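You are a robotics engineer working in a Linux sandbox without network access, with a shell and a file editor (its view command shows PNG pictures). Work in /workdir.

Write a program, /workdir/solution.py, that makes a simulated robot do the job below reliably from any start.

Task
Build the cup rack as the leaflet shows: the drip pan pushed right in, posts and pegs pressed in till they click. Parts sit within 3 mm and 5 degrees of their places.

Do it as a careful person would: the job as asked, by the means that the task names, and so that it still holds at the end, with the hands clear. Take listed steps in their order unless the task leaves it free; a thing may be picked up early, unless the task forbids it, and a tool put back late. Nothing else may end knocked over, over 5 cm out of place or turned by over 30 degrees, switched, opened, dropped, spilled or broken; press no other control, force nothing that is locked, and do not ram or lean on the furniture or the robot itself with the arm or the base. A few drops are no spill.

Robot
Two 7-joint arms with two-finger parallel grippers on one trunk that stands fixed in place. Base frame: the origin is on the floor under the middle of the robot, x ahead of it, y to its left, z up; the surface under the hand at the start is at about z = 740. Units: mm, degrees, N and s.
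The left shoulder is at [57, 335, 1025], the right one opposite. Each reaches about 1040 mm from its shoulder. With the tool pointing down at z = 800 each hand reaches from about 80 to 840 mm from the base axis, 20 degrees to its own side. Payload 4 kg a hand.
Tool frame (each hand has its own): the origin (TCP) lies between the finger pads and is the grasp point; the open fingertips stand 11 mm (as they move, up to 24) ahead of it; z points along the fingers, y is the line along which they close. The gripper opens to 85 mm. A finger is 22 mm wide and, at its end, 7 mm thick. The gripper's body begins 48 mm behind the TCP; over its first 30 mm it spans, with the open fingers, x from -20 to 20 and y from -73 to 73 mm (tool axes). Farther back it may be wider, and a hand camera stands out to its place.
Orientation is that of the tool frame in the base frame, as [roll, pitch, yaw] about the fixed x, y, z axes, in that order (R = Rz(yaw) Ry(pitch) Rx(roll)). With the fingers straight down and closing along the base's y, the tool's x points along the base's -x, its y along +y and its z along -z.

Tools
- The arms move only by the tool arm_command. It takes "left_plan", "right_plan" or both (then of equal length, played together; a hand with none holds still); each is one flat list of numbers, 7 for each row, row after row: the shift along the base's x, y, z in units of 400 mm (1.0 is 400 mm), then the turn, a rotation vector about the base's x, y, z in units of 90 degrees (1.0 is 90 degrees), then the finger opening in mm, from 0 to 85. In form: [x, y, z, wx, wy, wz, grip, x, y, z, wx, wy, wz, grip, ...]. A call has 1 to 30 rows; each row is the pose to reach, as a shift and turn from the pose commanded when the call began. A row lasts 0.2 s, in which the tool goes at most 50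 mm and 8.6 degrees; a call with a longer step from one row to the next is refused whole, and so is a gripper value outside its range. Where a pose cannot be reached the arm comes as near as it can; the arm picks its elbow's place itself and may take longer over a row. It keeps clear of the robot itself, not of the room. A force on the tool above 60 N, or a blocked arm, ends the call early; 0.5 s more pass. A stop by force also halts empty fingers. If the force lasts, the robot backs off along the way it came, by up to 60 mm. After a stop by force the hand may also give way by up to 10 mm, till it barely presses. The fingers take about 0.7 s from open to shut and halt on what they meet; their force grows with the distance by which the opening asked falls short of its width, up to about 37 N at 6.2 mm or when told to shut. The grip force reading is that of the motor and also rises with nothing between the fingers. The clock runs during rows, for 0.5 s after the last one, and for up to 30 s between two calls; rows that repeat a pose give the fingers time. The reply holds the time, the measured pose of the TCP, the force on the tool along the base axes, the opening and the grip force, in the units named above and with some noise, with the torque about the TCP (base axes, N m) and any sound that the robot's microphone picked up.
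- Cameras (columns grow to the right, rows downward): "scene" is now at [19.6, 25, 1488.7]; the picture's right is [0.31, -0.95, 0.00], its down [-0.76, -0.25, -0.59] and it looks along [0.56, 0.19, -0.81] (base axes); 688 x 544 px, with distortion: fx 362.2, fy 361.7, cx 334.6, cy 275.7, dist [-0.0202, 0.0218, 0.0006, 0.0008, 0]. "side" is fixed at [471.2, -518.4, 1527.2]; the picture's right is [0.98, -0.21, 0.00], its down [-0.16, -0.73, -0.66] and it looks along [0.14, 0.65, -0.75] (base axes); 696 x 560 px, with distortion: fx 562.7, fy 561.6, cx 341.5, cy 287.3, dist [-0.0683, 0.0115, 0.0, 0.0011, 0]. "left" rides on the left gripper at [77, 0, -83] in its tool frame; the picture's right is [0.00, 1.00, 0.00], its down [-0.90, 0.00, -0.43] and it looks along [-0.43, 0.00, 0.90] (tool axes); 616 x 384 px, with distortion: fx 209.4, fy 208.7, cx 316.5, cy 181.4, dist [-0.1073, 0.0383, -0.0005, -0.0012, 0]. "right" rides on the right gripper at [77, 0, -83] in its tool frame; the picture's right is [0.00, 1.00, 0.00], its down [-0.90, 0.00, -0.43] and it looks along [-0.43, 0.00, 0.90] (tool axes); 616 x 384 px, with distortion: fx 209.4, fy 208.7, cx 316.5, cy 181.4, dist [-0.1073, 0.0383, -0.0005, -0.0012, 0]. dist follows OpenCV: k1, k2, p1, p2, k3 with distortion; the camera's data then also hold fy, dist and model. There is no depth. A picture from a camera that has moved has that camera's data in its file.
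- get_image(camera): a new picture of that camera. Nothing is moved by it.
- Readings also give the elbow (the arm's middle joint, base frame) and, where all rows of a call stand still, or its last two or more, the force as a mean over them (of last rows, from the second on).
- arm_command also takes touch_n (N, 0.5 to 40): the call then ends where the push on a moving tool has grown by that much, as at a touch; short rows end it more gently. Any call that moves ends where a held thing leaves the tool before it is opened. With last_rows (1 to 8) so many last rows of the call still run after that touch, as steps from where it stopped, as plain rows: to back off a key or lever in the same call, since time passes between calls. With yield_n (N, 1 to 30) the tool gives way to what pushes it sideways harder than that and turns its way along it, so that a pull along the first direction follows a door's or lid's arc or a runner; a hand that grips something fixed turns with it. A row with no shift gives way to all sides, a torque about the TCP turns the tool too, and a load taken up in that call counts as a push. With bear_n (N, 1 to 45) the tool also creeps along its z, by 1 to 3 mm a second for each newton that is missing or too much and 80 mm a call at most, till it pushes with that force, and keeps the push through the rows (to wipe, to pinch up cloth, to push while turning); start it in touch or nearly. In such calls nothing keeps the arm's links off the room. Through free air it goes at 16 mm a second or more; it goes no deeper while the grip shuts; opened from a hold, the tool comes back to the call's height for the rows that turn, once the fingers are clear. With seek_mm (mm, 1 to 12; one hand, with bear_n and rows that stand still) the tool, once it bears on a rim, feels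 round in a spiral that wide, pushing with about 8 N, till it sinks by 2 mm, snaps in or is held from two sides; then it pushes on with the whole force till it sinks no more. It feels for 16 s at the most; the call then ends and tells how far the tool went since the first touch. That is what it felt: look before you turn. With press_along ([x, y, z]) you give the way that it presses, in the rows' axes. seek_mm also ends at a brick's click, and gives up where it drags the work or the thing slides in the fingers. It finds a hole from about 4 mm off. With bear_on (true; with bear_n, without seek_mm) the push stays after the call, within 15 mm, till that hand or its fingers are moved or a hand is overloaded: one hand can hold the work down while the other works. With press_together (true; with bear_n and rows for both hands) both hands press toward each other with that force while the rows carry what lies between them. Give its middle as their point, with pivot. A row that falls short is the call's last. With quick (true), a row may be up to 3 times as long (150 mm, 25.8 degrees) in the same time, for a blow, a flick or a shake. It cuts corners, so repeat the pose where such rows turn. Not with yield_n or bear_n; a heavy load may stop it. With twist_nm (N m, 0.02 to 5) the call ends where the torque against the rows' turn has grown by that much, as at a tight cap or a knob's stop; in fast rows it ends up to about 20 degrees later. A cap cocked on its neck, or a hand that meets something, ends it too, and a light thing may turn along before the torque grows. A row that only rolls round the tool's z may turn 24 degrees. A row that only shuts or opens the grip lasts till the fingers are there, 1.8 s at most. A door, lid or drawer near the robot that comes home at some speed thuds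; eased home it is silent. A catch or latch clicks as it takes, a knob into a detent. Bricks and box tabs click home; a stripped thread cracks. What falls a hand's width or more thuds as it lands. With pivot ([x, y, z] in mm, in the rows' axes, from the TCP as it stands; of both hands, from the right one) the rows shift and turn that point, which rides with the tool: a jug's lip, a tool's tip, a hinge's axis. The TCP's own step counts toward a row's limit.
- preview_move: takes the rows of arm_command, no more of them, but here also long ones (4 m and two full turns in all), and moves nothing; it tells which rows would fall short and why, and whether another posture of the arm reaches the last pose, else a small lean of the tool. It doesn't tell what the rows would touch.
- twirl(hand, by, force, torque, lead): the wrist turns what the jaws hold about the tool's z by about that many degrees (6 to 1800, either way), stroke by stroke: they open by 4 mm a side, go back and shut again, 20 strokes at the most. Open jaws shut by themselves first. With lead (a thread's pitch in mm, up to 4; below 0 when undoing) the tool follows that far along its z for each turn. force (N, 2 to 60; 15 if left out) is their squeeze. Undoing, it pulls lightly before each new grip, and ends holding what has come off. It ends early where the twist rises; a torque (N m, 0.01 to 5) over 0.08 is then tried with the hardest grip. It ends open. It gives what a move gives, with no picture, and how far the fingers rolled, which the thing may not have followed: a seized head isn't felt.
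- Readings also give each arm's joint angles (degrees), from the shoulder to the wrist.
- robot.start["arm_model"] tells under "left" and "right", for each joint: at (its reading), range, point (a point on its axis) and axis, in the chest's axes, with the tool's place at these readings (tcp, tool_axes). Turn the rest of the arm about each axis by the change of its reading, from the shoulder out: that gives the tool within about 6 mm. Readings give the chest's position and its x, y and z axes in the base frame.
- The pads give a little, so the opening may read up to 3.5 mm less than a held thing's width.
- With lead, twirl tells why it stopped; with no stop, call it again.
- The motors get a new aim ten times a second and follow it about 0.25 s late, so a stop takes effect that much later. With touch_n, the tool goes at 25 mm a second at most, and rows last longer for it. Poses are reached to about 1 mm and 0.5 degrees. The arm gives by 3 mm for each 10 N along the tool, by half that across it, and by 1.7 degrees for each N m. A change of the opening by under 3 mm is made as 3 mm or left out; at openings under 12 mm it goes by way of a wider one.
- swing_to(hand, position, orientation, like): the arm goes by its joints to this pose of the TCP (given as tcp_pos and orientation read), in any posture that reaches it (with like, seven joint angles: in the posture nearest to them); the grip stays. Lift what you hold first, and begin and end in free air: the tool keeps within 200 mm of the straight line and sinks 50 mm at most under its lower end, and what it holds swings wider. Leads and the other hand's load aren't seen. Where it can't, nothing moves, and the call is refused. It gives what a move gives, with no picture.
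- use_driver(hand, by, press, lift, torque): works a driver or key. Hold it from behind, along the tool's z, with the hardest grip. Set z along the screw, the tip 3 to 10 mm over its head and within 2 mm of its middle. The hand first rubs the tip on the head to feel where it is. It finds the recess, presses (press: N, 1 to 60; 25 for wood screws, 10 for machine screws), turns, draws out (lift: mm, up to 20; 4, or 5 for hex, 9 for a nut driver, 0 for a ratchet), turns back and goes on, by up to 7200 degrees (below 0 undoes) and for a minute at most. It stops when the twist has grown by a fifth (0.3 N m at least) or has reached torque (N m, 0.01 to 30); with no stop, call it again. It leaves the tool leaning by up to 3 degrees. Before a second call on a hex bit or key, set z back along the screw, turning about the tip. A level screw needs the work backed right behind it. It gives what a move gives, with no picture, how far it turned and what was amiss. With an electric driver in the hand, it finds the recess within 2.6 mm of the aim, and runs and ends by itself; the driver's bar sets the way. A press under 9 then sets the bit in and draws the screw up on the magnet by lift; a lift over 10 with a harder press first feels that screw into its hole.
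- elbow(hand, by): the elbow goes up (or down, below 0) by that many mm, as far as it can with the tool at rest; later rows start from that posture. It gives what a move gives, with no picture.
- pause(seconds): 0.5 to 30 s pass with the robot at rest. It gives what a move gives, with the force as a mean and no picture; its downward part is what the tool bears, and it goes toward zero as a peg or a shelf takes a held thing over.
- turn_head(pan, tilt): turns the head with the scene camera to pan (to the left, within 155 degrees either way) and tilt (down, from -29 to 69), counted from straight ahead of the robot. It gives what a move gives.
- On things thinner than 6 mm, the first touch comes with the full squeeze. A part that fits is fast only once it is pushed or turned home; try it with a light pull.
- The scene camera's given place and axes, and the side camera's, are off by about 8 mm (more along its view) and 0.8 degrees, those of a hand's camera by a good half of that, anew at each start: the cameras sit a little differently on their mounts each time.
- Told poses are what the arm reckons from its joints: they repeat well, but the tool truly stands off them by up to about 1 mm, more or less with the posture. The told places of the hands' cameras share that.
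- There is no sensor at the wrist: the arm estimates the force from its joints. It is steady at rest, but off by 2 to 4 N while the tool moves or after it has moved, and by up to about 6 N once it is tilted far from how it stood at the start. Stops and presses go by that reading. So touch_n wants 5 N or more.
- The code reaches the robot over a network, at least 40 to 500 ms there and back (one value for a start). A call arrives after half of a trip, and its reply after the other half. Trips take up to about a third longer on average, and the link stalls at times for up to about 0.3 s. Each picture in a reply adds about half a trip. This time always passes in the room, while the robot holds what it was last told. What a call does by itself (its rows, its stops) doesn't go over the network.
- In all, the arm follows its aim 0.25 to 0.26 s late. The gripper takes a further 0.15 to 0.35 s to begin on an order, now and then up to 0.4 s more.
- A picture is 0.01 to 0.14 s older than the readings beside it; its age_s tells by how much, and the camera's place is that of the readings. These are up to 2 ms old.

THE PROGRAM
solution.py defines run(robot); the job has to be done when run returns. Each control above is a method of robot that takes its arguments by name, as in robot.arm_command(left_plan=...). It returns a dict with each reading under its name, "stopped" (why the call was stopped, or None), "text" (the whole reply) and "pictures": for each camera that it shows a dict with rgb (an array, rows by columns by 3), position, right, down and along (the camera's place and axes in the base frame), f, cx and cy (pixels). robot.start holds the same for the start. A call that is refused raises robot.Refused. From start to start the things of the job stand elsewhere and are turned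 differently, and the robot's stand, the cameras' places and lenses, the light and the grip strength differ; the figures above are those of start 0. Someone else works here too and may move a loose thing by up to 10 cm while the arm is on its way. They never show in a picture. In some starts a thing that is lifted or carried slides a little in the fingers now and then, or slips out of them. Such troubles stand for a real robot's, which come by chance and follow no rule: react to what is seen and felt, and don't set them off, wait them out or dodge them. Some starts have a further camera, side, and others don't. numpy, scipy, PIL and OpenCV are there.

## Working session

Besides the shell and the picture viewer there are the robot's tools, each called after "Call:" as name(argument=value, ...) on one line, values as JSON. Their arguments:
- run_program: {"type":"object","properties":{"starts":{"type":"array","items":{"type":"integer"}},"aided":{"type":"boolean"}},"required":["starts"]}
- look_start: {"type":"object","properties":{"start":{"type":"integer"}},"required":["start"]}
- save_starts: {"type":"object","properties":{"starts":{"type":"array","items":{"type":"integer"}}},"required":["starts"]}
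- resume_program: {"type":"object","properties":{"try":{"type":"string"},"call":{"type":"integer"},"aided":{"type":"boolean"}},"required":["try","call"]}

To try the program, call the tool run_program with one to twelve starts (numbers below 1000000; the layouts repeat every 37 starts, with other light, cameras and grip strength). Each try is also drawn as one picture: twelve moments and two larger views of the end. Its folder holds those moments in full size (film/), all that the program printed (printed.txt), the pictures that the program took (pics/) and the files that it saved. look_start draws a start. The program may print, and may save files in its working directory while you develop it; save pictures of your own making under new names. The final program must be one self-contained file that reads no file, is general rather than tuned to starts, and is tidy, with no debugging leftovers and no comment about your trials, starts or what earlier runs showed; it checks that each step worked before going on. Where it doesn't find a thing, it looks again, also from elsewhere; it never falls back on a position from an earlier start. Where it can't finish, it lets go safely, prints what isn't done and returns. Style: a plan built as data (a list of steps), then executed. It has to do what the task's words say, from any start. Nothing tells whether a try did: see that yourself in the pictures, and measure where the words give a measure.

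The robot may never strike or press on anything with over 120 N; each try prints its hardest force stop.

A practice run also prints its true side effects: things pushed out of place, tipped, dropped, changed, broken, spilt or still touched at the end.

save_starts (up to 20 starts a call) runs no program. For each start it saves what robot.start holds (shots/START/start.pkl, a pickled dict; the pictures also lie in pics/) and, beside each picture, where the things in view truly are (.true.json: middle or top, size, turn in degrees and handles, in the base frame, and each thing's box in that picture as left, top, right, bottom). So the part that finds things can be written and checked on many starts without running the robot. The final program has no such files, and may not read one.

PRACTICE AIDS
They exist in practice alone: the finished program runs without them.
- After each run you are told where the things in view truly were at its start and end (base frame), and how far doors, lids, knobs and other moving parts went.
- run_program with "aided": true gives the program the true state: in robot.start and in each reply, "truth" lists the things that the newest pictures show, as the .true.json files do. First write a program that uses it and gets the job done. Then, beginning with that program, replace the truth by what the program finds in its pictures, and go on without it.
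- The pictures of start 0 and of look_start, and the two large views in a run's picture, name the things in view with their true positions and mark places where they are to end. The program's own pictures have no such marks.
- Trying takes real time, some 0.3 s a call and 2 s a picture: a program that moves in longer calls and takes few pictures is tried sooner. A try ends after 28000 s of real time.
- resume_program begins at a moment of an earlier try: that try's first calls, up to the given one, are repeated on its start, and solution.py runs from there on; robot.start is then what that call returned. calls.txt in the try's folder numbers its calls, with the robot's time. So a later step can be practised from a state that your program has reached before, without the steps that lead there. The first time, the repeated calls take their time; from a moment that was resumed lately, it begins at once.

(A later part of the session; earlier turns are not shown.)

```bash
cd /workdir && cat src/a_geom.py src/b_hand.py src/d_arm.py
```

```text
import collections
import contextlib
import copy
import functools

import cv2
import numpy as np
from numpy.linalg import inv
from scipy.sparse import coo_matrix
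from scipy.sparse.csgraph import dijkstra
from scipy.spatial import ConvexHull, KDTree
from scipy.spatial.transform import Rotation

CHANCE = np.random.default_rng(0)

# ----------------------------------------------------------------------------
# Poses (4 x 4 matrices; mm and degrees)
# ----------------------------------------------------------------------------


def pose(shift=(0, 0, 0), turn=(0, 0, 0)):
    """The pose with this origin and this rotation vector."""
    T = np.eye(4)
    T[:3, :3] = cv2.Rodrigues(np.radians(np.asarray(turn, float)))[0]
    T[:3, 3] = shift
    return T


def at(x=0, y=0, z=0, yaw=0):
    return pose((x, y, z), (0, 0, yaw))


def apply(T, points):
    return np.asarray(points, float) @ T[:3, :3].T + T[:3, 3]


def turn_of(T):
    return Rotation.from_matrix(T[:3, :3]).as_rotvec(degrees=True)


def yaw_of(T):
    return np.degrees(np.arctan2(T[1, 0], T[0, 0]))


def wrap(angle):
    return (angle + 180) % 360 - 180


def norm(v):
    return float(np.linalg.norm(v))


def unit(v):
    v = np.asarray(v, float)
    return v / np.maximum(np.linalg.norm(v, axis=-1, keepdims=True), 1e-9)


def shifted(T, shift):
    """The same pose, moved along the base axes."""
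    return pose(shift) @ T


def turned(T, turn, about=None):
    """The same pose, turned about base axes through a point (its origin by default)."""
    about = T[:3, 3] if about is None else np.asarray(about, float)
    return pose(about, turn) @ pose(-about) @ T


def gap(A, B):
    """Distance and angle between two poses."""
    return norm(A[:3, 3] - B[:3, 3]), norm(turn_of(inv(A) @ B))


# ----------------------------------------------------------------------------
# Solid models: unions of convex pieces, with the edges that a camera can see
# ----------------------------------------------------------------------------


class Piece:
    """A convex solid. `lines` are its straight edges, `rings` its round ones."""

    def __init__(self, corners, lines=(), rings=(), side=None):
        self.corners = np.array(corners, float)
        self.lines, self.rings, self.side = list(lines), list(rings), side


def prism(outline, axis, low, high):
    """A convex outline, drawn out along an axis (0, 1, 2) from low to high."""
    ends = [np.insert(np.array(outline, float), axis, level, axis=1) for level in (low, high)]
    lines = [(e[i - 1], e[i]) for e in ends for i in range(len(e))] + list(zip(*ends))
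    return Piece(np.vstack(ends), lines)


def box(x, y, z):
    return prism([(x[0], y[0]), (x[1], y[0]), (x[1], y[1]), (x[0], y[1])], 2, *z)


def rod(radius, z, x=0, y=0, bore=None):
    """An upright cylinder, with the mouth of a bore in its top if given."""
    a = np.linspace(0, 2 * np.pi, 16, endpoint=False)
    corners = [(x + radius * np.cos(t), y + radius * np.sin(t), level) for level in z for t in a]
    rings = [(x, y, level, radius) for level in z]
    if bore:
        rings.append((x, y, z[1], bore))
    return Piece(corners, rings=rings, side=(x, y, z[0], z[1], radius))


class Model:
    def __init__(self, pieces, spacing=4.0):
        self.pieces = pieces
        self.corners = np.vstack([p.corners for p in pieces])
        planes = [np.unique(ConvexHull(p.corners).equations.round(6), axis=0) for p in pieces]
        self.planes = np.vstack(planes)
        self.first = np.cumsum([0] + [len(p) for p in planes[:-1]])
        self.spacing = spacing
        self.points, self.tangents = self._edges()
        self.sides = self._sides()
        self.low, self.high = self.corners.min(axis=0), self.corners.max(axis=0)
        self.middle, self.radius = (self.low + self.high) / 2, norm(self.high - self.low) / 2

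    def _along(self, length):
        n = max(1, round(length / self.spacing))
        return (np.arange(n) + 0.5) / n

    def _edges(self):
        points, tangents = [np.zeros((0, 3))], [np.zeros((0, 3))]
        for piece in self.pieces:
            for a, b in piece.lines:
                if norm(b - a) > 3.5:
                    t = self._along(norm(b - a))
                    points.append(a + t[:, None] * (b - a))
                    tangents.append(np.tile(unit(b - a), (len(t), 1)))
        points, tangents = np.vstack(points), np.vstack(tangents)
        # A seam between flush pieces has solid on exactly half of its sides, or on all.
        u = unit(np.cross(tangents, [0.31, 0.52, 0.79]))
        v = np.cross(tangents, u)
        around = np.linspace(0, 2 * np.pi, 16, endpoint=False)
        solid = np.mean([self.depth(points + 0.3 * (np.cos(a) * u + np.sin(a) * v)) > 0
                         for a in around], axis=0)
        real = (solid < 0.47) | ((solid > 0.6) & (solid < 0.9))
        points, tangents = [points[real]], [tangents[real]]
        for piece in self.pieces:
            for x, y, z, r in piece.rings:
                a = 2 * np.pi * self._along(4 * np.pi * r)
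                points.append(np.c_[x + r * np.cos(a), y + r * np.sin(a), z + 0 * a])
                tangents.append(np.c_[-np.sin(a), np.cos(a), 0 * a])
        return np.vstack(points), np.vstack(tangents)

    def _sides(self):
        rows = [(x, y, z0 + t * (z1 - z0), r)
                for x, y, z0, z1, r in (p.side for p in self.pieces if p.side)
                for t in self._along(1.5 * abs(z1 - z0)) if abs(z1 - z0) > 3.5]
        return np.array(rows).reshape(-1, 4)

    def depth(self, points):
        """How far inside the solid each point is (below zero: at least that far outside)."""
        d = points @ self.planes[:, :3].T + self.planes[:, 3]
        return -np.maximum.reduceat(d, self.first, axis=1).min(axis=1)

    def clearance(self, points, enough=25.0):
        """About how far the nearest of the points is from the solid."""
        near = points[((points > self.low - enough) & (points < self.high + enough)).all(axis=1)]
        return min(enough, -self.depth(near).max()) if len(near) else enough

    def hits(self, eye, points, margin=-0.25):
        """At what share of the way from the eye to each point the solid, grown by margin, is met (else 1)."""
        near = np.linalg.norm(np.cross(unit(points - eye), self.middle - eye), axis=1) < self.radius + 4
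        normals = self.planes[:, :3].astype(np.float32)
        start = (normals @ eye + self.planes[:, 3] - margin).astype(np.float32)
        rate = (points[near] - eye).astype(np.float32) @ normals.T
        rate[np.abs(rate) < 1e-6] = 1e-6
        t = -start / rate
        enter = np.maximum(0, np.maximum.reduceat(np.where(rate < 0, t, 0), self.first, axis=1))
        leave = np.minimum(1, np.minimum.reduceat(np.where(rate > 0, t, 1), self.first, axis=1))
        shares = np.ones(len(points))
        shares[near] = np.where(enter < leave, enter, 1).min(axis=1)
        return shares

    def hides(self, eye, points, margin=-0.25):
        return self.hits(eye, points, margin) < 1

    def skin(self):
        """Points a few millimetres apart all over the solid."""
        points = [self.corners, self.points]
        for piece in self.pieces:
            for a, b, c in piece.corners[ConvexHull(piece.corners).simplices]:
                n = int(max(norm(a - b), norm(b - c), norm(c - a)) / 7) + 1
                i, j = np.triu_indices(n + 1)
                points.append(a + np.outer(i / n, b - a) + np.outer(1 - j / n, c - a))
        points = np.vstack(points)
        return points[np.unique((points / 6).round(), axis=0, return_index=True)[1]]

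    def core(self):
        """Points well inside the solid."""
        points = np.random.default_rng(0).uniform(self.low, self.high, (20000, 3))
        return points[self.depth(points) > 0.9][:150]

    def outline(self, eye):
        """All edge points with their tangents, the flanks of the cylinders included."""
        centre, r = self.sides[:, :3], self.sides[:, 3:]
        to_eye = (eye - centre) * [1, 1, 0]
        cos = np.clip(r / np.maximum(np.linalg.norm(to_eye, axis=1, keepdims=True), 1e-6), 0, 1)
        u = unit(to_eye)
        v = np.cross([0, 0, 1], u) * np.sqrt(1 - cos ** 2)
        flanks = np.vstack([centre + r * (u * cos + v), centre + r * (u * cos - v)])
        return (np.vstack([self.points, flanks]),
                np.vstack([self.tangents, np.tile([0, 0, 1.0], (len(flanks), 1))]))

# ----------------------------------------------------------------------------
# The gripper (tool frame)
# ----------------------------------------------------------------------------

FULL_OPENING = 85.0
DOWN = np.diag([-1.0, 1.0, -1.0, 1.0])      # fingers down, the camera on the robot's side


def tip_reach(opening):
    """How far the fingertips stand ahead of the TCP; they swing forward as they shut."""
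    return np.sqrt(57.5 ** 2 - (opening / 2 - 5.7) ** 2) - 33.0


@functools.lru_cache(maxsize=None)
def _fingers_model(opening):
    half, tip = opening / 2, tip_reach(opening)
    pieces = [rod(38, (-140, -76)), box((-20, 20), (-32, 32), (-100, -63))]
    for s in (1, -1):
        pad = [(half, tip), (half + 7.5, tip), (half + 12, tip - 8), (half + 13, tip - 38), (half, tip - 38)]
        knuckle = [(half + 1, tip - 38), (half + 13, tip - 34), (half + 32, tip - 46), (half + 32, tip - 57),
                   (half + 1, tip - 50)]
        inner = [(half + 1, tip - 42), (half + 13, tip - 42), (20, -80), (7, -80)]
        outer = [(half + 20, tip - 50), (half + 32, tip - 50), (64 + 0.2 * half, -66 - 0.45 * half),
                 (46 + 0.2 * half, -78 - 0.35 * half)]
        for outline, width in ((pad, 11), (knuckle, 13.5), (inner, 19.5), (outer, 13.5)):
            pieces.append(prism([(s * y, z) for y, z in outline], 0, -width, width))
    return Model(pieces)


def fingers_model(opening):
    return _fingers_model(2 * round(opening / 2))


@functools.lru_cache(maxsize=None)
def hand_model(opening):
    """The whole hand with its camera and the wrist."""
    return Model(fingers_model(opening).pieces + [
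        box((-17, 17), (-20, 20), (-80, -48)), box((62, 99), (-15, 15), (-116, -83)),
        box((-55, -31), (-15, 15), (-122, -82)), box((30, 80), (-48, 48), (-175, -145)),
        box((-42, 42), (-42, 42), (-355, -140))], spacing=12)

# ----------------------------------------------------------------------------
# The arms
# ----------------------------------------------------------------------------

ROW_SHIFT, ROW_TURN, CALL_ROWS = 48.0, 8.3, 30
EASY_POSTURE = np.array([0.0, 45, 0, 80, 0, 60, 0])
EASY_LOW = np.array([-120.0, -15, -170, 14, -150, 12, -165])
EASY_HIGH = np.array([120.0, 110, 170, 135, 150, 112, 165])


def between(A, B, step=ROW_SHIFT):
    """Poses one row apart on the straight line from A (left out) to B."""
    turn, shift = turn_of(B @ inv(A)), B[:3, 3] - A[:3, 3]
    rows = int(np.ceil(max(norm(shift) / step, norm(turn) / ROW_TURN, 1e-3)))
    return [shifted(turned(A, turn * s), shift * s) for s in np.arange(1, rows + 1) / rows]


def rows_along(poses, step=ROW_SHIFT):
    """Poses one row apart along a path, its first pose left out."""
    fine = [T for A, B in zip(poses, poses[1:]) for T in between(A, B, 8)]
    rows = [poses[0]]
    for T, beyond in zip(fine, fine[1:]):
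        shift, turn = gap(rows[-1], beyond)
        if shift > step or turn > ROW_TURN:
            rows.append(T)
    return rows[1:] + fine[-1:]


class Arm:
    def __init__(self, robot, name):
        self.robot, self.name = robot, name
        self.side = 1 if name == "left" else -1
        start, model = robot.start, robot.start["arm_model"][name]
        chest = pose(start["chest position"])
        chest[:3, :3] = np.transpose(start["chest axes"])
        self.zero = np.array(model["at"], float)
        self.pivots = apply(chest, model["point"])
        self.axes = unit(np.array(model["axis"]) @ chest[:3, :3].T)
        self.zero_tool = pose(model["tcp"], Rotation.from_matrix(np.transpose(model["tool_axes"]))
                              .as_rotvec(degrees=True))
        self.zero_tool = chest @ self.zero_tool
        self.hand_length = norm(self.zero_tool[:3, 3] - self.pivots[5])
        self.length = norm(self.pivots[3] - self.pivots[1]) + norm(self.pivots[5] - self.pivots[3])
        self.grip = FULL_OPENING
        self.load, self.hold = None, None       # the thing in the fingers, and its pose in the tool frame
        self.clicked = self.slipped = False     # since they were last cleared
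        self.read(start)
        self.mount = inv(self.tool) @ View(start["pictures"][name]).told
        self.mount_error = np.eye(4)

    def read(self, reply):
        self.reply = reply
        self.tool = pose(reply[self.name + "_tcp_pos"])
        self.tool[:3, :3] = Rotation.from_euler("xyz", reply[self.name + "_orientation"], degrees=True).as_matrix()
        self.joints = np.array(reply[self.name + "_joint angles"], float)
        self.force = np.array(reply[self.name + "_contact_force"], float)
        self.opening = float(reply[self.name + "_opening"])
        self.clicked |= "snap" in str(reply.get("heard"))
        self.slipped |= "left the tool" in str(reply.get("stopped"))

    # Kinematics, for many postures at once

    def forward(self, joints):
        """Tool poses, and the pivots and axes of the joints."""
        T = np.tile(np.eye(4), (len(joints), 1, 1))
        pivots, axes = [], []
        for pivot, axis, angle in zip(self.pivots, self.axes, (joints - self.zero).T):
            pivots.append(T[:, :3, :3] @ pivot + T[:, :3, 3])
            axes.append(T[:, :3, :3] @ axis)
            T[:, :3, :3] = T[:, :3, :3] @ Rotation.from_rotvec(np.outer(angle, axis), degrees=True).as_matrix()
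            T[:, :3, 3] = pivots[-1] - T[:, :3, :3] @ pivot
        return T @ self.zero_tool, np.stack(pivots, axis=1), np.stack(axes, axis=1)

    def postures(self, tools):
        """Joint angles (elbow up) for tool poses, and by how many degrees each clears its limits."""
        tools, free = np.array(tools), [0, 1, 3, 4, 5]
        joints = np.tile(EASY_POSTURE, (len(tools), 1))
        for _ in range(22):
            T, pivots, axes = self.forward(joints)
            z = T[:, None, :3, 2]
            miss = np.c_[(tools[:, :3, 3] - T[:, :3, 3]) / 300, np.cross(T[:, :3, 2], tools[:, :3, 2])]
            rates = np.concatenate([np.cross(axes, T[:, None, :3, 3] - pivots) / 300,
                                    axes - z * (axes * z).sum(axis=2, keepdims=True)], axis=2)[:, free]
            step = np.linalg.solve(rates @ rates.transpose(0, 2, 1) + 2e-3 * np.eye(5), rates @ miss[..., None])
            step = np.degrees(step[..., 0])
            joints[:, free] += step * np.minimum(1, 20 / (np.abs(step).max(axis=1, keepdims=True) + 1e-9))
            joints[:, 3] = np.maximum(joints[:, 3], 5)
        roll = np.arctan2((np.cross(T[:, :3, 0], tools[:, :3, 0]) * axes[:, 6]).sum(axis=1),
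                          (T[:, :3, 0] * tools[:, :3, 0]).sum(axis=1))
        joints[:, 6] = np.degrees(roll)
        ease = np.minimum(joints - EASY_LOW, EASY_HIGH - joints).min(axis=1)
        off_shoulder = np.linalg.norm(pivots[:, 5, :2] - self.pivots[1, :2] * [1, -1], axis=1) - 190
        off_trunk = pivots[:, 5, 0] - 130
        ease = np.minimum(ease, np.minimum(off_shoulder, off_trunk) / 3)
        return joints, np.where(np.linalg.norm(miss, axis=1) < 0.01, ease, -99)

    def sweep(self, goal, shares=np.linspace(0, 1, 40)):
        """Poses at these shares of the way to goal, as the joints would lead, but evenly rising."""
        ends = self.postures([self.tool, goal])[0]
        ends[0, 6] = self.joints[6] + wrap(ends[0, 6] - self.joints[6])
        poses = self.forward(ends[0] + shares[:, None] * (ends[1] - ends[0]))[0]
        poses[:, 2, 3] = self.tool[2, 3] + shares * (goal - self.tool)[2, 3]
        poses[shares == 0], poses[shares == 1] = self.tool, goal
        return poses

    def level_sweep(self, goal, shares):
        """The same, but turning about the vertical and tilting no more than it has to."""
        poses = self.sweep(goal)
        yaw = sum(turn_of(B @ inv(A))[2] for A, B in zip(poses, poses[1:]))
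        tilt = turn_of(at(yaw=-yaw) @ goal @ inv(self.tool))
        poses = self.sweep(goal, shares)
        poses[:, :3, :3] = [(at(yaw=s * yaw) @ pose(turn=s * tilt) @ self.tool)[:3, :3] for s in shares]
        return poses

    # Commands

    def rows(self, poses):
        return [float(v) for T in poses for v in
                (*(T[:3, 3] - self.tool[:3, 3]) / 400, *turn_of(T @ inv(self.tool)) / 90, self.grip)]

    def follow(self, poses, **options):
        return follow({self: poses}, **options)

    def move(self, *goals, step=ROW_SHIFT, **options):
        """Straight lines through the goals. Tells whether the tool went all the way."""
        legs = zip((self.tool,) + goals, goals)
        return self.follow([T for A, B in legs for T in between(A, B, step=step)], **options)

    def swing(self, goal):
        """Goes to goal by the joints, into the easy posture."""
        try:
            self.read(self.robot.swing_to(
                hand=self.name, position=goal[:3, 3].tolist(), like=self.postures([goal])[0][0].tolist(),
                orientation=Rotation.from_matrix(goal[:3, :3]).as_euler("xyz", degrees=True).tolist()))
        except self.robot.Refused:
            return False
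        return max(gap(self.tool, goal)) < 4

    def raise_elbow(self):
        if abs(self.joints[2]) > 30:
            self.read(self.robot.elbow(hand=self.name, by=150))
            note("elbow", self.joints)

        self.grip = float(opening)
        self.follow([self.tool])

    def look(self):
        view = View(self.robot.get_image(camera=self.name)["pictures"][self.name], opening=self.opening)
        view.arm, view.tool = self, view.told @ inv(self.mount)
        view.camera = view.told @ self.mount_error
        self.last_view = view
        return view

    def preview(self, tool):
        """A stand-in for the picture that the hand would take at this pose."""
        view = copy.copy(self.last_view)
        view.tool, view.camera, view.opening = tool, tool @ self.mount @ self.mount_error, self.opening
        return view

    def carried(self, tool):
        return [(self.load.kind.model, tool @ self.hold)] if self.load else []


def follow(paths, **options):
    """Plays a list of poses for each arm. Tells whether nothing stopped them."""
    length = max(len(poses) for poses in paths.values())
    paths = {arm: poses + poses[-1:] * (length - len(poses)) for arm, poses in paths.items()}
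    robot, done = next(iter(paths)).robot, 0
    while done < length:
        end = done + 1
        while end < min(length, done + CALL_ROWS) and all(gap(a.tool, p[end])[1] < 170 for a, p in paths.items()):
            end += 1
        reply = robot.arm_command(**{a.name + "_plan": a.rows(p[done:end]) for a, p in paths.items()}, **options)
        for arm in paths:
            arm.read(reply)
        if reply["stopped"] or any(max(gap(arm.tool, poses[end - 1])) > 4 for arm, poses in paths.items()):
            return False
        done = end
    return True
```

```bash
cd /workdir && cat src/e_parts.py src/j_plan.py
```

```text
# ----------------------------------------------------------------------------
# The parts of the kit, each in its own frame: upright, its foot at z = 0
# ----------------------------------------------------------------------------

TABLE = 740.0
CORNERS = [(108, 58), (-108, 58), (108, -58), (-108, -58)]
SOCKETS = [60, 0, -60]


def both(low, high):
    """A range and its mirror image."""
    return (low, high), (-high, -low)


def base_pieces():
    return ([rod(11.9, (0, 56), x, y, bore=7.6) for x, y in CORNERS]
            + [box(x, (-58, 58), (0, 52)) for x in both(96.1, 98.9)]
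            + [box((-98.9, 98.9), (55.2, 58), (0, 52)), box((-98.9, 98.9), (-58, -55.2), (24, 52)),
               box((-96.1, 96.1), (-55.2, 55.2), (24, 27.5)), box((-96, 96), (-70, 58), (0, 3.5))])


def pan_pieces():
    return ([box(x, (-49.3, 69.2), (0, 13.5)) for x in both(84.3, 86.8)]
            + [box((-86.8, 86.8), y, (0, 13.5)) for y in ((-49.3, -47.2), (66.7, 69.2))]
            + [box((-86.8, 86.8), (-49.3, 69.2), (0, 2)), box((-19.8, 19.8), (-69, -65), (0, 30)),
               box((-19.8, 19.8), (-65, -49.3), (0, 3.7))])


def comb_pieces():
    fin = [(-44, 1), (44, 1), (33.7, 39), (27, 46), (-27, 46), (-33.7, 39)]
    return ([box((-94.8, 94.8), y, (0, 2.6)) for y in both(44.4, 53.7)]
            + [prism(fin, 0, 34 * k - 1.9, 34 * k + 1.9) for k in range(-2, 3)])


def holder_pieces():
    return ([box(x, (-43, 43), (0, 80)) for x in ((-19.5, -16.9), (23.9, 26.5))]
            + [box((-19.5, 26.5), y, (0, 80)) for y in both(40.5, 43)]
            + [box(x, y, (2, 78)) for x in ((-16.9, -13), (20, 23.9)) for y in both(2.2, 5.2)]
            + [box((-19.5, 26.5), (-43, 43), (0, 3)), box((-27, -19.5), (-38, 38), (48, 50.4)),
               box((-27, -25), (-38, 38), (30, 50.4))])


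def divider_pieces():
    return [box((-19.4, 19.4), (-1.5, 1.5), (0, 90))]


def post_pieces():
    return [rod(5.3, (0, 1.5)), rod(6.8, (1.5, 20)), rod(9.5, (20, 105)), rod(6.1, (105, 142.5)),
            rod(4.6, (142.5, 144))]


def tier_pieces():
    return ([rod(11.8, (0, 24), x, y, bore=6.7) for x, y in CORNERS]
            + [box(x, (-57.9, 57.9), (0, 24)) for x in both(96, 98.8)]
            + [box((-98.8, 98.8), y, (0, 24)) for y in both(55.1, 57.9)]
            + [box((-96, 96), (-55.1, 55.1), (0, 3.3))] + [rod(9.8, (3.3, 20), x, 0, bore=5.4) for x in SOCKETS])


def peg_pieces():
    return [rod(5, (0, 14.5)), rod(9, (14.5, 17)), rod(6.5, (17, 62.5)), rod(5, (62.5, 64))]


def bar_pieces():
    return [rod(11.5, (0, 23), 0, y) for y in (58, -58)] + [box((-5.8, 5.8), (-63.8, 63.8), (23, 34))]


POST_HOLES = [(x, 22) for x in (-90, -30, 30, 90)]
PEG_HOLES = [(x, -24) for x in SOCKETS]


def post_block_pieces():
    return [box((-108, 108), (-42, 42), (0, 24))] + [rod(5.3, (23.9, 24.1), x, y) for x, y in PEG_HOLES]


def divider_block_pieces():
    return [box((-30, 30), y, (0, 24)) for y in both(2, 20)]


class Grip:
    """A way to hold a part: the tool's pose in the part's frame.

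    The pads close along `closing` (degrees round z) on `point`, where the part is `width` thick,
    and reach `sink` below it. The tool leans by `lean` about the closing line. For more reach it
    may come tipped by `tip` across that line; the part then squares itself with the pads.
    A hold that is not `firm` lets the part swivel when it is pushed.
    """

    def __init__(self, point, closing, width, sink, lean=0, tip=0, cost=0.0, room=16, firm=True):
        a = np.radians(lean)
        behind_tip = (sink - 11 * abs(np.sin(a))) / np.cos(a)
        self.pose, square = (at(*point, closing - 90) @ pose(turn=(angle, 0, 0)) @ pose(turn=(0, lean, 0)) @ DOWN
                             @ at(z=behind_tip - tip_reach(width)) for angle in (tip, 0))
        self.hold = inv(square)
        self.width, self.opening, self.cost, self.firm = width, min(FULL_OPENING, width + room), cost, firm


def grips(point, closing, width, sink, leans=(0, 16, -16, 32, -32), **options):
    """The same hold with the hand either way round, at several leans."""
    return [Grip(point, closing + half, width, sink, lean, **options) for half in (0, 180) for lean in leans]


def lying_grips(rest, holds):
    """Holds that are described for a part as it lies on the table."""
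    for grip in holds:
        grip.pose, grip.hold, grip.firm = inv(rest) @ grip.pose, grip.hold @ rest, False
    return holds


def slants(point, width, sink, leans=(-45, -22, 0, 32, 45, 58), **options):
    """Holds across a part that lies with its head toward -x, from which it can be stood up."""
    return [Grip(point, closing, width, sink, side * lean, **options)
            for closing, side in ((270, 1), (90, -1)) for lean in leans]


class Kind:
    """What is known of a part beforehand.

    rests: how it may lie on the table. twins: turns that leave it the same.
    mixups: other poses that look much the same in a picture.
    """

    def __init__(self, name, pieces, colour=None, grips=(), rests=(np.eye(4),), twins=(0,), mixups=(), marks=None,
                 relay_rests=None):
        self.name, self.model, self.colour = name, Model(pieces), colour
        self.relay_rests = rests[:1] if relay_rests is None else relay_rests
        self.rests, self.twins, self.mixups = rests, [at(yaw=a) for a in twins], mixups
        self.marks, self.all_grips = Model(marks) if marks else self.model, grips

    def upright(self, T):
        """Of the poses that look the same as T, the one that the grips are made for."""
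        if len(self.twins) > 2:
            return T @ at(yaw=np.degrees(np.arctan2(T[2, 1], T[2, 0])))
        if self is DIVIDER:
            T = T @ pose((0, 0, 90), (180, 0, 0)) if T[2, 2] < 0 else T
            return T @ at(yaw=180) if T[2, 1] > 0 else T
        return T

    def grips(self):
        return [g for g in self.all_grips if hand_model(g.opening).clearance(apply(inv(g.pose), self.model.skin)) > 1.5]

    def templates(self):
        return [Template(self.marks, rest, self.colour, 360 if len(self.twins) != 2 else 180) for rest in self.rests]


def half_turn(x=0, y=0):
    return at(x, y, 0, 180) @ at(-x, -y)


GREY, GREEN, WOOD, GREY_SPOT = range(4)
PEG_LYING = pose((0, 0, 8.2), (0, -93, 0)) @ at(z=-32)
POST_LYING = pose((0, 0, 9.5), (0, -90, 0)) @ at(z=-72)
DIVIDER_FLAT = pose((0, 0, 1.5), (0, -90, 0)) @ at(z=-45, yaw=90)
BAR_LYING = pose((0, 0, 11.5), (0, -90, 0)) @ at(z=-17)
ALL_ROUND = range(0, 360, 30)

BASE = Kind("base", base_pieces(), GREY, mixups=[half_turn()],
            grips=[g for y in (56.6, -56.6) for g in grips((0, y, 40), 90, 2.7, 11, (0, 16, -16))])
PAN = Kind("drip pan", pan_pieces(), GREY, mixups=[half_turn(0, 9.8)],
           grips=grips((0, -67, 23), 90, 4, 7, room=12) + grips((0, -67, 21), 0, 39, 12, cost=3)
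           + [g for x in (85.3, -85.3) for g in grips((x, 5, 9), 0, 2.1, 5, cost=5)]
           + [g for x, y in ((0, 68), (48, -48.3), (-48, -48.3)) for g in grips((x, y, 9), 90, 2.1, 5, cost=5)])
COMB = Kind("saucer comb", comb_pieces(), GREEN, twins=(0, 180), mixups=[at(34), at(-34)],
            grips=[g for k in range(-2, 3) for g in grips((34 * k, 0, 32), 0, 3.8, 14, cost=3 * abs(k))]
            + grips((0, 0, 36), 90, 72, 9, cost=10, firm=False))
HOLDER = Kind("chopstick holder", holder_pieces(), GREY, mixups=[half_turn(3.5)],
              grips=grips((3.5, 0, 68), 0, 46, 12)
              + [g for y in (41.8, -41.8) for g in grips((3.5, y, 70), 90, 2.5, 10, (0, 16, -16, 28, -28, 38, -38), cost=2)]
              + [g for y in (41.8, -41.8) for x in (10, -3)
                 for g in grips((x, y, 75), 90, 2.5, 11, (46, -46, 56, -56), cost=2, firm=False)]
              + [g for y in (28, -28) for g in grips((3.5, y, 69), 0, 46, 14, (45, -45, 58, -58), cost=2, firm=False)]
              + [g for yaw, top in ((0, 23), (90, 43), (180, 23), (270, 43)) for g in lying_grips(
                  pose(turn=(0, -90, 0)) @ at(yaw=yaw) @ at(-3.5, 0, -40), grips((0, 0, top - 5), 0, 80, 7, (0, 20, -20), cost=10))])
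DIVIDER = Kind("divider", divider_pieces(), GREEN, twins=(0, 180), rests=[at(z=4), DIVIDER_FLAT],
               relay_rests=[DIVIDER_FLAT],
               grips=grips((0, 0, 82), 90, 3, 8, room=14)
               + [g for x in (11, -11) for g in grips((x, 0, 83), 90, 3, 12, (48, -48, 62, -62), cost=3)]
               + [g for yaw in (0, 180) for g in lying_grips(pose(turn=(0, -90, 0)) @ at(z=-45, yaw=yaw),
                                                             grips((0, 0, 12), 90, 3, 8, (0, 25, -25), cost=5))]
               + lying_grips(DIVIDER_FLAT, slants((-30, 0, 2), 38.8, 1.2)))
POST = Kind("post", post_pieces(), GREY_SPOT, twins=ALL_ROUND, rests=[POST_LYING], mixups=[pose((0, 0, 125), (180, 0, 0))],
            grips=[g for a in (0, 45, 90, 135) for g in grips((0, 0, 124), a, 12, 17, (0, 16, -16))]
            + lying_grips(POST_LYING, slants((-5, 0, 9.5), 19, 7.5) + slants((30, 0, 9.5), 19, 7.5, (-22, 0), cost=5)
                          + slants((-50, 0, 9.5), 12.2, 7, (0, 32), cost=10)))
TIER = Kind("upper tier", tier_pieces(), GREY, twins=(0, 180),
            grips=[g for a in (0, 90) for g in grips((0, 0, 13), a, 20, 8, (0, 16, -16, 30, -30))]
            + [g for point, closing in (((0, 56.5, 17), 90), ((0, -56.5, 17), 90), ((97.4, 0, 17), 0), ((-97.4, 0, 17), 0))
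               for g in grips(point, closing, 2.8, 10, (0, 30, -30), cost=10, firm=False)])
PEG = Kind("peg", peg_pieces(), GREEN, twins=ALL_ROUND, mixups=[pose((0, 0, 64), (180, 0, 0))],
           rests=[PEG_LYING, at(z=9.5), at()], relay_rests=[at(), PEG_LYING],
           grips=[g for a in (0, 45, 90, 135) for g in grips((0, 0, 48), a, 13, 14, (0, 12, -12))]
           + lying_grips(PEG_LYING, slants((-12, 0, 7.5), 13, 6, room=12)
                         + [g for x in (-25, 2) for g in grips((x, 0, 7.5), 90, 13, 6, (0,), cost=5, room=9)]
                         + [g for y in (7, -7) for g in grips((0, y, 8), 0, 64, 6, (0,), cost=10, room=12)]))
BAR = Kind("carrying bar", bar_pieces(), GREY, twins=(0, 180), relay_rests=[at(), at(z=8)],
           grips=grips((0, 0, 28), 0, 11.6, 11)
           + [g for tip in (14, -14) for g in grips((0, 0, 28), 0, 11.6, 11, (0,), tip=tip, cost=15)]
           + [g for twin in (at(), at(yaw=180)) for y in (58, -58) for g in lying_grips(
               BAR_LYING @ twin, slants((11.5, y, 11.5), 23, 8, (26,)) + slants((10, y, 11.5), 23, 8, (0,)))])
POST_BLOCK = Kind("post block", post_block_pieces(), GREY_SPOT, mixups=[half_turn(0, 22), at(60), at(-60)],
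                  marks=[rod(r, (z - 3, z + 1), x, y) for x, y in POST_HOLES for r, z in ((8, 108), (5, 146))])
DIVIDER_BLOCK = Kind("divider block", divider_block_pieces())

HOLDER_SEAT = at(119.5, 0, 5)
PAN_SEAT, PAN_WAY = at(0, -14.6, 4), (0, -130, 0)

# ----------------------------------------------------------------------------
# The plan, in the leaflet's order
# ----------------------------------------------------------------------------

# seat: the part's pose in its host. way: from the seat to where it enters. via: from there to where it is
# let down beside the host. bias: how far off its line it is led. play: how far (mm, degrees) it can sit
# off that line. loose: how far short of the seat it stands by itself. beyond: how far past the seat the
# hand aims. press: with how many newtons it then bears. clicks: a click must be heard.
Step = collections.namedtuple("Step", "kind host seat way via bias play loose beyond press clicks",
                              defaults=(None, None, None, (0, 0, 0), (0, 0, 0), (0.3, 0.3), 0, 0, 0, False))

PLAN = [
    Step(BASE),
    Step(PAN, BASE, PAN_SEAT, PAN_WAY, bias=(0, 0, 3.5), play=(1.5, 0.5), beyond=3),
    Step(COMB, BASE, at(0, 0, 28), (0, 0, 33), play=(1, 0.5), beyond=0.5),
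    Step(HOLDER, BASE, HOLDER_SEAT, (0, 0, 27), via=(20, 0, 0), bias=(-1.3, 0, 0), play=(1.2, 1.5), beyond=0.5),
    Step(DIVIDER, HOLDER, at(3.5, 0, 4), (0, 0, 82), loose=35),
    *[Step(POST, BASE, at(x, y, 36), (0, 0, 26), loose=4, press=30, clicks=True) for x, y in CORNERS],
    Step(TIER, BASE, at(0, 0, 141), (0, 0, 45), press=10),
    *[Step(PEG, TIER, at(x, 0, 6), (0, 0, 20), loose=4, press=25, clicks=True) for x in SOCKETS],
    *[Step(BAR, TIER, at(x, 0, 24), (0, 0, 21), press=20) for x in (108, -108)],
]
TRIES = 8       # for each step


def run(robot):
    worker, setbacks, surveyed = Worker(robot), collections.Counter(), False
    while True:
        index = next((k for k, step in enumerate(PLAN) if not worker.is_done(step)), None)
        if index is None or setbacks[index] >= TRIES:
            break
        worker.setbacks = setbacks[index]
        try:
            if surveyed:
                worker.do(PLAN[index])
            else:
                worker.recover()
                worker.survey()
            surveyed = True
        except (Setback, robot.Refused) as setback:
            note("SETBACK", setback)
            setbacks[index] += 1
            surveyed = False
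    try:
        worker.recover()
        worker.make_way()
    except (Setback, robot.Refused) as setback:
        print(f"While clearing the hands: {setback}")
    for step in PLAN:
        if not worker.is_done(step):
            print(f"Not done: {step.kind.name}")
```

```bash
cd /workdir && cat src/i_work.py
```

```text
# ----------------------------------------------------------------------------
# Looking, fetching and fitting
# ----------------------------------------------------------------------------

# Where the left hand looks down from (x, y, yaw); the right one mirrors it.
SURVEY = [(380, 230, 0), (620, 280, 0), (660, 250, 90), (600, 540, 90), (690, 300, 180), (600, 560, 270),
          (580, 220, 270)]
SURVEY_HEIGHT = 1010.0
PARKED = (440, 620, 1040)
TOLERANCE = 2.3, 4.5        # how far (mm, degrees) a part may be seen off its seat
# Where round a mouth a part is tried; between the lists the hand looks again.
SPOTS = [[(radius * np.cos(a), radius * np.sin(a), 0) for a in np.linspace(0, 2 * np.pi, count, False)]
         for radius, count in ((0, 1), (0, 1), (1.8, 5), (3.6, 8))]


class Setback(Exception):
    """Something did not go as it should; the step may be tried again."""


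class Worker:
    def __init__(self, robot):
        self.robot = robot
        self.arms = [Arm(robot, name) for name in ("left", "right")]
        self.bench = Bench()
        self.origin = None          # pose and host of the part in hand, before it was taken
        self.setbacks = 0           # at the present step
        self.searches = 0           # how often in a row something was not found

    # Looking

    def survey(self):
        """Both hands look the table over, and everything on it is found anew."""
        views = []
        for arm in self.arms:
            if self.bench.things and arm.tool[2, 3] < SURVEY_HEIGHT - 20:
                x, y, yaw = SURVEY[0]
                self.travel(arm, at(x, arm.side * y, SURVEY_HEIGHT, yaw) @ DOWN)
        for x, y, yaw in SURVEY:
            paths = {}
            for arm in self.arms:
                arm.grip = FULL_OPENING
                paths[arm] = rows_along(arm.sweep(at(x, arm.side * y, SURVEY_HEIGHT, arm.side * yaw) @ DOWN))
            follow(paths)
            views += [arm.look() for arm in self.arms]
        if not self.bench.things:
            self.calibrate(views)
        self.bench.update(views)
        if self.bench.lacking():
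            spot = self.likely_spot()
            self.bench.update(views + self.look_round(spot), spot)
        self.searches = self.searches + 1 if self.bench.lacking() else 0

    def likely_spot(self):
        """Where to look for something that is lacking: where it was last, later farther and farther off."""
        if not self.bench.missing:
            return CHANCE.uniform((400, -300), (850, 550))
        lost = self.bench.missing[-1 - self.searches % len(self.bench.missing)]
        astray = min(130, 45 * self.searches) * CHANCE.uniform(-1, 1, 2)
        return np.clip(apply(lost.pose, lost.kind.model.middle)[:2] + astray, (250, -450), (950, 700))

    def look_round(self, spot):
        """Close pictures of a spot from several sides."""
        note("look round", spot, [k.name for k in self.bench.lacking()])
        arm, views = min(self.arms, key=lambda arm: norm(spot - arm.pivots[1, :2])), []
        self.make_way(arm)
        for yaw in CHANCE.uniform(0, 72) + np.arange(0, 360, 72):
            poses = np.array([at(*spot, TABLE + 110, yaw) @ pose((-back, 0, 0), (0, -lean, 0)) @ DOWN
                              for back in (40, 110, 180) for lean in (0, 20)])
            lifts = np.maximum(0, lift_needed(arm, poses, self.bench.heights(), 40))
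            poses[:, 2, 3] += lifts
            costs = reach_costs(arm, poses) + lifts / 10 + np.linalg.norm(poses[:, :2, 3] - spot, axis=1) / 30
            if costs.min() < NO_WAY:
                self.travel(arm, poses[costs.argmin()])
                views.append(arm.look())
        return views

    def calibrate(self, views):
        for arm in self.arms:
            arm.wood = wood_chroma([view for view in views if view.arm is arm])
        rough, space = Bench(), colour_space(views, 12)
        rough.top = table_top(space)
        rough.take_stock(views, space, list(KIT)[:5], rough=True)
        if rough.things:
            calibrate(views, solids(rough.things))

    def in_sight(self, arm, thing, tool):
        """How much of a thing's edges the hand's camera would see from this pose."""
        view, others = arm.preview(tool), self.bench.near(thing.pose[:3, 3], [thing, arm.load]) + arm.carried(tool)
        points = apply(thing.pose, view.edge_points(thing.kind.model, thing.pose, others)[0])
        return np.minimum(1, 200 / np.linalg.norm(points - view.eye, axis=1)).sum()

    def vantage(self, arm, thing, tool):
        """A free pose near this one from which the hand's camera sees the thing well."""
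        poses = np.array([shifted(tool, (r * np.cos(a), r * np.sin(a), 25 + r / 3))
                          for r, ways in ((0, 1), (80, 6), (160, 8)) for a in np.linspace(0, 2 * np.pi, ways, False)])
        poses[1:, 2, 3] += np.maximum(0, lift_needed(arm, poses[1:], self.bench.heights([arm.load]), 25))
        worth = np.array([self.in_sight(arm, thing, T) for T in poses]) * (reach_costs(arm, poses) < NO_WAY)
        note("vantage", worth[0], worth.max())
        return poses[0] if worth[0] >= min(150, 0.6 * worth.max()) else poses[worth.argmax()]

    def locate(self, thing, view):
        """Corrects the place of a thing's group on the table from a new picture. Tells by how much."""
        group, before = self.bench.group(thing), thing.pose
        members = [thing] + [t for t in group if t is not thing and not t.on_its_way]
        others = self.bench.near(thing.pose[:3, 3], members + [view.arm.load]) + view.arm.carried(view.tool)
        fit = fit_resting(thing.kind, solids(members), [view], others, trust=0.06 if len(group) == 1 and not thing.step else 1)
        note("locate", thing.kind.name, fit.score, fit.change)
        if fit.score < max(0.3, LIKELY - 0.06 * self.setbacks):
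            raise Setback(f"the {thing.kind.name} is not where it was")
        self.bench.shift(thing.root, fit.motion)
        if thing.host:
            fit = self.bench.measure(thing, [view], view.arm.carried(view.tool))
            if fit.score < 0.4:
                raise Setback(f"the {thing.kind.name} is not in the {thing.host.kind.name}")
            self.bench.shift(thing, fit.pose @ inv(thing.pose))
        return max(gap(before, thing.pose))

    def check_load(self, arm, view, knocked=False):
        """Measures how the part sits in the fingers: it may have slid down, or swivelled at a knock."""
        thing, pads, fits = arm.load, view.tool @ at(z=12), []
        down = unit(view.tool[2, :3] * [-1, 0, -1]) @ view.tool[:3, :3].T
        for slide, swivel in [(by, 0) for by in (0, 2, 6, 12)] + [(0, by) for by in range(-36, 37, 6) if knocked]:
            T = turned(shifted(view.tool @ arm.hold, slide * down), swivel * pads[:3, 1], pads[:3, 3])
            spread = [0.3] * 3 + [1] * 3 if len(fits) > 3 else [0.12, 0.12, 1 if slide else 0.12] + [0.08] * 3
            fits.append(Fit([(thing.kind.model, T)], [view], level_frame(pads), spread))
        fit = fits[np.argmax([fit.score - 0.06 * (k > 0) - 0.06 * (k > 3) for k, fit in enumerate(fits)])]
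        note("hold", thing.kind.name, fits[0].score, fits.index(fit), fit.score, (inv(view.tool) @ fit.pose - arm.hold)[:3, 3], turn_of(inv(view.tool) @ fit.pose @ inv(arm.hold)), arm.opening)
        if fit.score < 0.4:
            if not knocked:
                return self.check_load(arm, view, knocked=True)
            raise Setback(f"the {thing.kind.name} is not in the fingers as it should be")
        arm.hold = inv(view.tool) @ fit.pose
        self.bench.shift(thing, fit.pose @ inv(thing.pose))

    # Moving

    def travel(self, arm, goal):
        """Goes to goal round or over everything that stands in between."""
        for attempt in range(3):
            arm.raise_elbow()
            if attempt == 2:
                arm.swing(shifted(arm.tool, (0, 0, 50)))
            arm.follow(rows_along(plan_path(arm, goal, self.bench)[0], 36 if arm.load else ROW_SHIFT))
            note("travel", arm.name, goal[:3, 3], gap(arm.tool, goal), arm.joints)
            self.expect_load(arm)
            if max(gap(arm.tool, goal)) < 4:
                return
            if arm.reply["stopped"]:
                break
        raise Setback(f"the {arm.name} hand does not get to its place")

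    def expect_load(self, arm):
        arm.slipped |= arm.opening < 1
        if arm.load and arm.slipped:
            note("DROP", arm.load.kind.name, (arm.tool @ arm.hold)[:3, 3], self.origin[0][:3, 3])
            raise Setback(f"the {arm.load.kind.name} has slipped out of the fingers")

    def make_way(self, arm=None):
        """Takes the other hand aside."""
        for other in self.arms:
            x, y, z = PARKED
            goal = at(x, other.side * y, z, other.side * 90) @ DOWN
            if other is not arm and gap(other.tool, goal)[0] > 20:
                self.travel(other, goal)

    def lower(self, arm, goal, touch=8):
        """Goes the last bit gently. Tells how far short of goal it touched.

        The force reading wavers in motion, so a touch counts only where a second go gets no farther.
        """
        way = unit(goal[:3, 3] - arm.tool[:3, 3])
        short = (goal - arm.tool)[:3, 3] @ way
        for go in range(4):
            nearly = shifted(goal, -way * min(6, short / 2))
            arm.follow(between(arm.tool, nearly, 5) + between(nearly, goal, 2), touch_n=touch + 2 * go)
            note("lower", goal[:3, 3] - arm.tool[:3, 3], arm.force)
            self.expect_load(arm)
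            before, short = short, (goal - arm.tool)[:3, 3] @ way
            if not arm.reply["stopped"] or short < 3 or go and before - short < 2:
                break
        return short

    # Handling

    def take(self, arm, thing, grip):
        """Closes the fingers on a part."""
        self.make_way(arm)
        arm.grip = grip.opening
        for _ in range(3):
            self.travel(arm, thing.pose @ grip.pose @ HOVER)
            if self.locate(thing, arm.look()) < 6:
                break
        goal = thing.pose @ grip.pose
        arm.move(goal @ at(z=-35))
        thing.failures[arm, grip] += 10
        if self.lower(arm, goal) < 3:
            arm.set_grip(0)
            note("grip", arm.opening, arm.force, arm.reply[arm.name + "_finger_force"])
        if not -min(3, grip.width / 2) < arm.opening - grip.width < 3:
            self.withdraw(arm, grip.opening)
            raise Setback(f"the fingers do not get hold of the {thing.kind.name}")
        miss = inv(arm.tool) @ goal
        arm.hold = pose(miss[:3, 3] * [1, 0, 1], turn_of(miss) * [0, 1, 0]) @ grip.hold
        arm.load, arm.slipped, arm.clicked, self.origin = thing, False, False, (thing.pose, thing.host)

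    def lift(self, arm):
        thing = arm.load
        goal, thing.host, thing.step = shifted(arm.tool, thing.lift), None, None
        arm.move(goal, step=12)
        self.expect_load(arm)
        self.check_load(arm, arm.look())

    def withdraw(self, arm, opening):
        arm.set_grip(opening)
        arm.move(arm.tool @ HOVER, step=15)

    def let_go(self, arm, opening, place, host=None):
        thing, arm.load = arm.load, None
        self.bench.shift(thing, place @ inv(thing.pose))
        thing.host = host
        self.withdraw(arm, opening)

    def bring(self, leg, place):
        """Sets a part down at another place on the table."""
        arm, thing = leg.arm, leg.thing
        self.take(arm, thing, leg.grip)
        self.lift(arm)
        self.travel(arm, shifted(place @ inv(arm.hold), (0, 0, 16)))
        self.check_load(arm, arm.look())
        self.lower(arm, shifted(place @ inv(arm.hold), (0, 0, -1)), 5)
        self.let_go(arm, leg.grip.opening, shifted(place, (0, 0, -height_over_table(thing, place))))
        thing.failures.clear()
        self.locate(thing, arm.look())

    def nudge(self, thing):
        """Shoves a hemmed-in part clear, if that promises to help."""
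        stroke = not thing.host and plan_nudge(self.bench, self.arms, thing)
        if stroke:
            arm, start, end = stroke
            note("nudge", start[:3, 3], end[:3, 3])
            self.make_way(arm)
            arm.grip = 0
            self.travel(arm, start @ HOVER)
            self.locate(thing, arm.look())
            if self.lower(arm, start) < 3:
                self.lower(arm, end, 12)
            arm.move(arm.tool @ HOVER, step=15)
            raise Setback(f"the {thing.kind.name} had to be shoved clear")

    def feel_in(self, arm, tool_at, depth, spots):
        """Tries the part in hand at spots round a mouth, and tells whether it went in.

        tool_at(out, aside) is the tool's pose with the part that far out, and that far off its line.
        """
        out = depth
        for aside in spots:
            arm.move(tool_at(out, aside), step=10)
            short = self.lower(arm, tool_at(0, aside))
            note("enter", short, np.array(aside), arm.force, arm.clicked)
            if arm.clicked or short < min(12, depth / 2.3):
                return True
            out = max(depth, short + 4)
            arm.move(tool_at(out, aside), step=10)
        return False

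    def enter(self, arm, grip, step, host, seat):
        """Brings the part in hand to the mouth of its seat, and lets it in as far as it goes lightly."""
        stop = -step.beyond if grip.firm else step.loose
        depth = norm(step.way) - stop

        def tool_at(out, aside):
            return host.pose @ pose((stop + out) * unit(step.way) + step.bias + aside) @ seat @ inv(arm.hold)

        self.travel(arm, self.vantage(arm, host, tool_at(depth, step.via)))
        view = arm.look()
        self.check_load(arm, view)
        self.locate(host, view)
        if gap(arm.tool, tool_at(depth, step.via))[0] > 40:
            self.travel(arm, shifted(tool_at(depth, step.via), (0, 0, 25)))
        for spots in SPOTS:
            self.lower(arm, tool_at(depth, step.via))
            view = arm.look()
            self.check_load(arm, view, knocked=spots is not SPOTS[0])
            if self.in_sight(arm, host, view.tool) > 100:
                self.locate(host, view)
            if self.feel_in(arm, tool_at, depth, spots):
                return
        raise Setback(f"the {step.kind.name} does not go in")

    def press(self, arm, step, host):
        inward = (-host.pose[:3, :3] @ unit(step.way)).tolist()
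        if step.press:
            arm.follow([arm.tool] * 8, bear_n=step.press, press_along=inward)
        if step.clicks and not arm.clicked:
            arm.follow([arm.tool] * 10, bear_n=42, press_along=inward)
        note("press", arm.force, arm.clicked)

    def fit_in(self, leg, step, host, seat):
        """Puts a part into its seat, or pushes on one that is on its way in, and checks where it sits."""
        arm, thing, grip = leg.arm, leg.thing, leg.grip
        self.take(arm, thing, grip)
        if thing.step is step:
            self.lower(arm, host.pose @ pose(np.divide(step.bias, 3) - (step.beyond + 0.5) * unit(step.way)) @ seat @ inv(arm.hold))
        else:
            self.lift(arm)
            self.enter(arm, grip, step, host, seat)
        if grip.firm:
            self.press(arm, step, host)
        thing.step, thing.seat, thing.way_out = step, seat, seat[:3, :3].T @ step.way
        thing.home = step.clicks and arm.clicked
        self.let_go(arm, grip.opening, host.pose @ seat, host)
        view = arm.look()
        if self.in_sight(arm, host, view.tool) > 100:
            self.locate(host, view)
        self.judge(thing, view)

    def judge(self, thing, view):
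        """Measures whether a part is home; one that sits askew is no longer taken to be on its way in."""
        fit, step = self.bench.measure(thing, [view]), thing.step
        if fit.score < 0.4:
            thing.home = False
            raise Setback(f"the {thing.kind.name} is not in its seat")
        self.bench.shift(thing, fit.pose @ inv(thing.pose))
        middle, seated = thing.kind.model.middle, inv(thing.host.pose) @ thing.pose
        miss = apply(seated, middle) - apply(thing.seat, middle)
        note("seated", thing.kind.name, fit.score, miss, gap(seated, thing.seat)[1])
        if norm(np.cross(miss, unit(step.way))) > TOLERANCE[0] or gap(seated, thing.seat)[1] > TOLERANCE[1]:
            thing.step = step if thing.home else None
        elif miss @ unit(step.way) < TOLERANCE[0] and not step.clicks:
            thing.home = True
            self.bench.shift(thing, pose(-(miss @ unit(step.way)) * thing.host.pose[:3, :3] @ unit(step.way)))

    def put_back(self, arm):
        """Lets the part in hand down where it came from, or else at a place that is easier to reach."""
        thing, (origin, host) = arm.load, self.origin
        with contextlib.suppress(Setback):
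            self.check_load(arm, arm.look(), knocked=True)
        if host:
            way_out = origin[:3, :3] @ thing.way_out

            def tool_at(out, aside):
                return shifted(origin @ inv(arm.hold), out * unit(way_out) + aside)

            self.travel(arm, tool_at(norm(way_out), (0, 0, 0)))
            self.feel_in(arm, tool_at, norm(way_out), SPOTS[0] + SPOTS[2] + SPOTS[3])
            return host
        tools = np.array([origin] + rest_places(self.bench, thing)) @ inv(arm.hold)
        cloud = self.bench.cloud([thing])
        costs = reach_costs(arm, tools) + [room_cost(T, arm.opening, cloud) + np.dot(gap(arm.tool, T), (0.05, 0.1))
                                           for T in tools]
        self.travel(arm, shifted(tools[costs.argmin()], (0, 0, 16)))
        self.lower(arm, tools[costs.argmin()], 5)

    def recover(self):
        """Empties the hands."""
        for arm in self.arms:
            if arm.load:
                host = arm.load.host
                try:
                    if not arm.slipped and not host:
                        host = self.put_back(arm)
                except (Setback, self.robot.Refused):
                    if not arm.slipped:
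                        self.lower(arm, shifted(arm.tool, (0, 0, TABLE + 25 - arm.tool[2, 3])), 5)
                finally:
                    self.let_go(arm, min(FULL_OPENING, arm.opening + 16), arm.tool @ arm.hold, host)

    # Steps

    def is_done(self, step):
        return any(thing.step is step and thing.home for thing in self.bench.things)

    def plan(self, step):
        """The easiest next leg for a step, with the host and the seats that it may lead to."""
        host = self.bench.all(step.host)[0]
        for thing in self.bench.all(step.kind):
            if thing.step is step:
                leg = plan_leg(self.bench, self.arms, thing, [[host.pose @ thing.seat]], relay=False, firm=True)
                if leg.cost < NO_WAY and thing.pushes < 2:
                    thing.pushes += 1
                    return leg, host, [thing.seat]
                thing.step, thing.pushes = None, 0
        things = [thing for thing in self.bench.all(step.kind) if not thing.step]
        things = [thing for thing in things if thing.host is host] or things
        if not things:
            raise Setback(f"no {step.kind.name} is to be seen")
        seats = [step.seat @ twin for twin in step.kind.twins]
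        goals = [[host.pose @ pose(out * unit(step.way)) @ seat for out in (norm(step.way), step.loose, 0)] for seat in seats]
        legs = [plan_leg(self.bench, self.arms, thing, goals, relay=False) for thing in things]
        if min(leg.cost for leg in legs) > RELAY:
            legs = [plan_leg(self.bench, self.arms, thing, goals) for thing in things]
        return min(legs, key=lambda leg: leg.cost), host, seats

    def place_base(self, step):
        """Clears a site for the rack and sets the base there."""
        if not self.bench.all(BASE):
            raise Setback("no base is to be seen")
        base, small = self.bench.all(BASE)[0], small_parts(self.bench)
        sites = [(cost + plan_leg(self.bench, self.arms, base, [[site]], False, small).cost, site)
                 for cost, site in rack_sites(self.bench, self.arms)]
        if not sites:
            raise Setback("there is no room for the rack")
        cost, site = min(sites, key=lambda entry: entry[0])
        note("site", cost, site[:2, 3], yaw_of(site))
        for thing in small:
            if crowding(apply(thing.pose, thing.kind.model.corners[::4]), site[None])[0] > CLEARING:
                places = rest_places(self.bench, thing, site)
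                leg = plan_leg(self.bench, self.arms, thing, [[place] for place in places], False)
                note("clear", thing.kind.name, leg.cost)
                if leg.cost < NO_WAY:
                    self.bring(leg, places[leg.goal])
        if gap(site, base.pose)[0] > 0.1:
            leg = plan_leg(self.bench, self.arms, base, [[site]], False)
            if leg.cost >= NO_WAY:
                raise Setback("there is no way to bring the base to a free site")
            self.bring(leg, site)
        base.step, base.home = step, True

    def do(self, step):
        if step.host is None:
            return self.place_base(step)
        for _ in range(6):
            leg, host, seats = self.plan(step)
            note("leg", step.kind.name, leg.cost, leg.arm.name, leg.grip.pose[:3, 3], lean_of(leg.thing.pose @ leg.grip.pose), leg.goal)
            if leg.cost > CRAMPED:
                self.nudge(leg.thing)
            if leg.cost >= NO_WAY:
                break
            if leg.place is None:
                self.fit_in(leg, step, host, seats[leg.goal])
            else:
                self.bring(leg, leg.place)
            if self.is_done(step):
                return
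        raise Setback(f"there is no way to bring the {step.kind.name} to its place")
```

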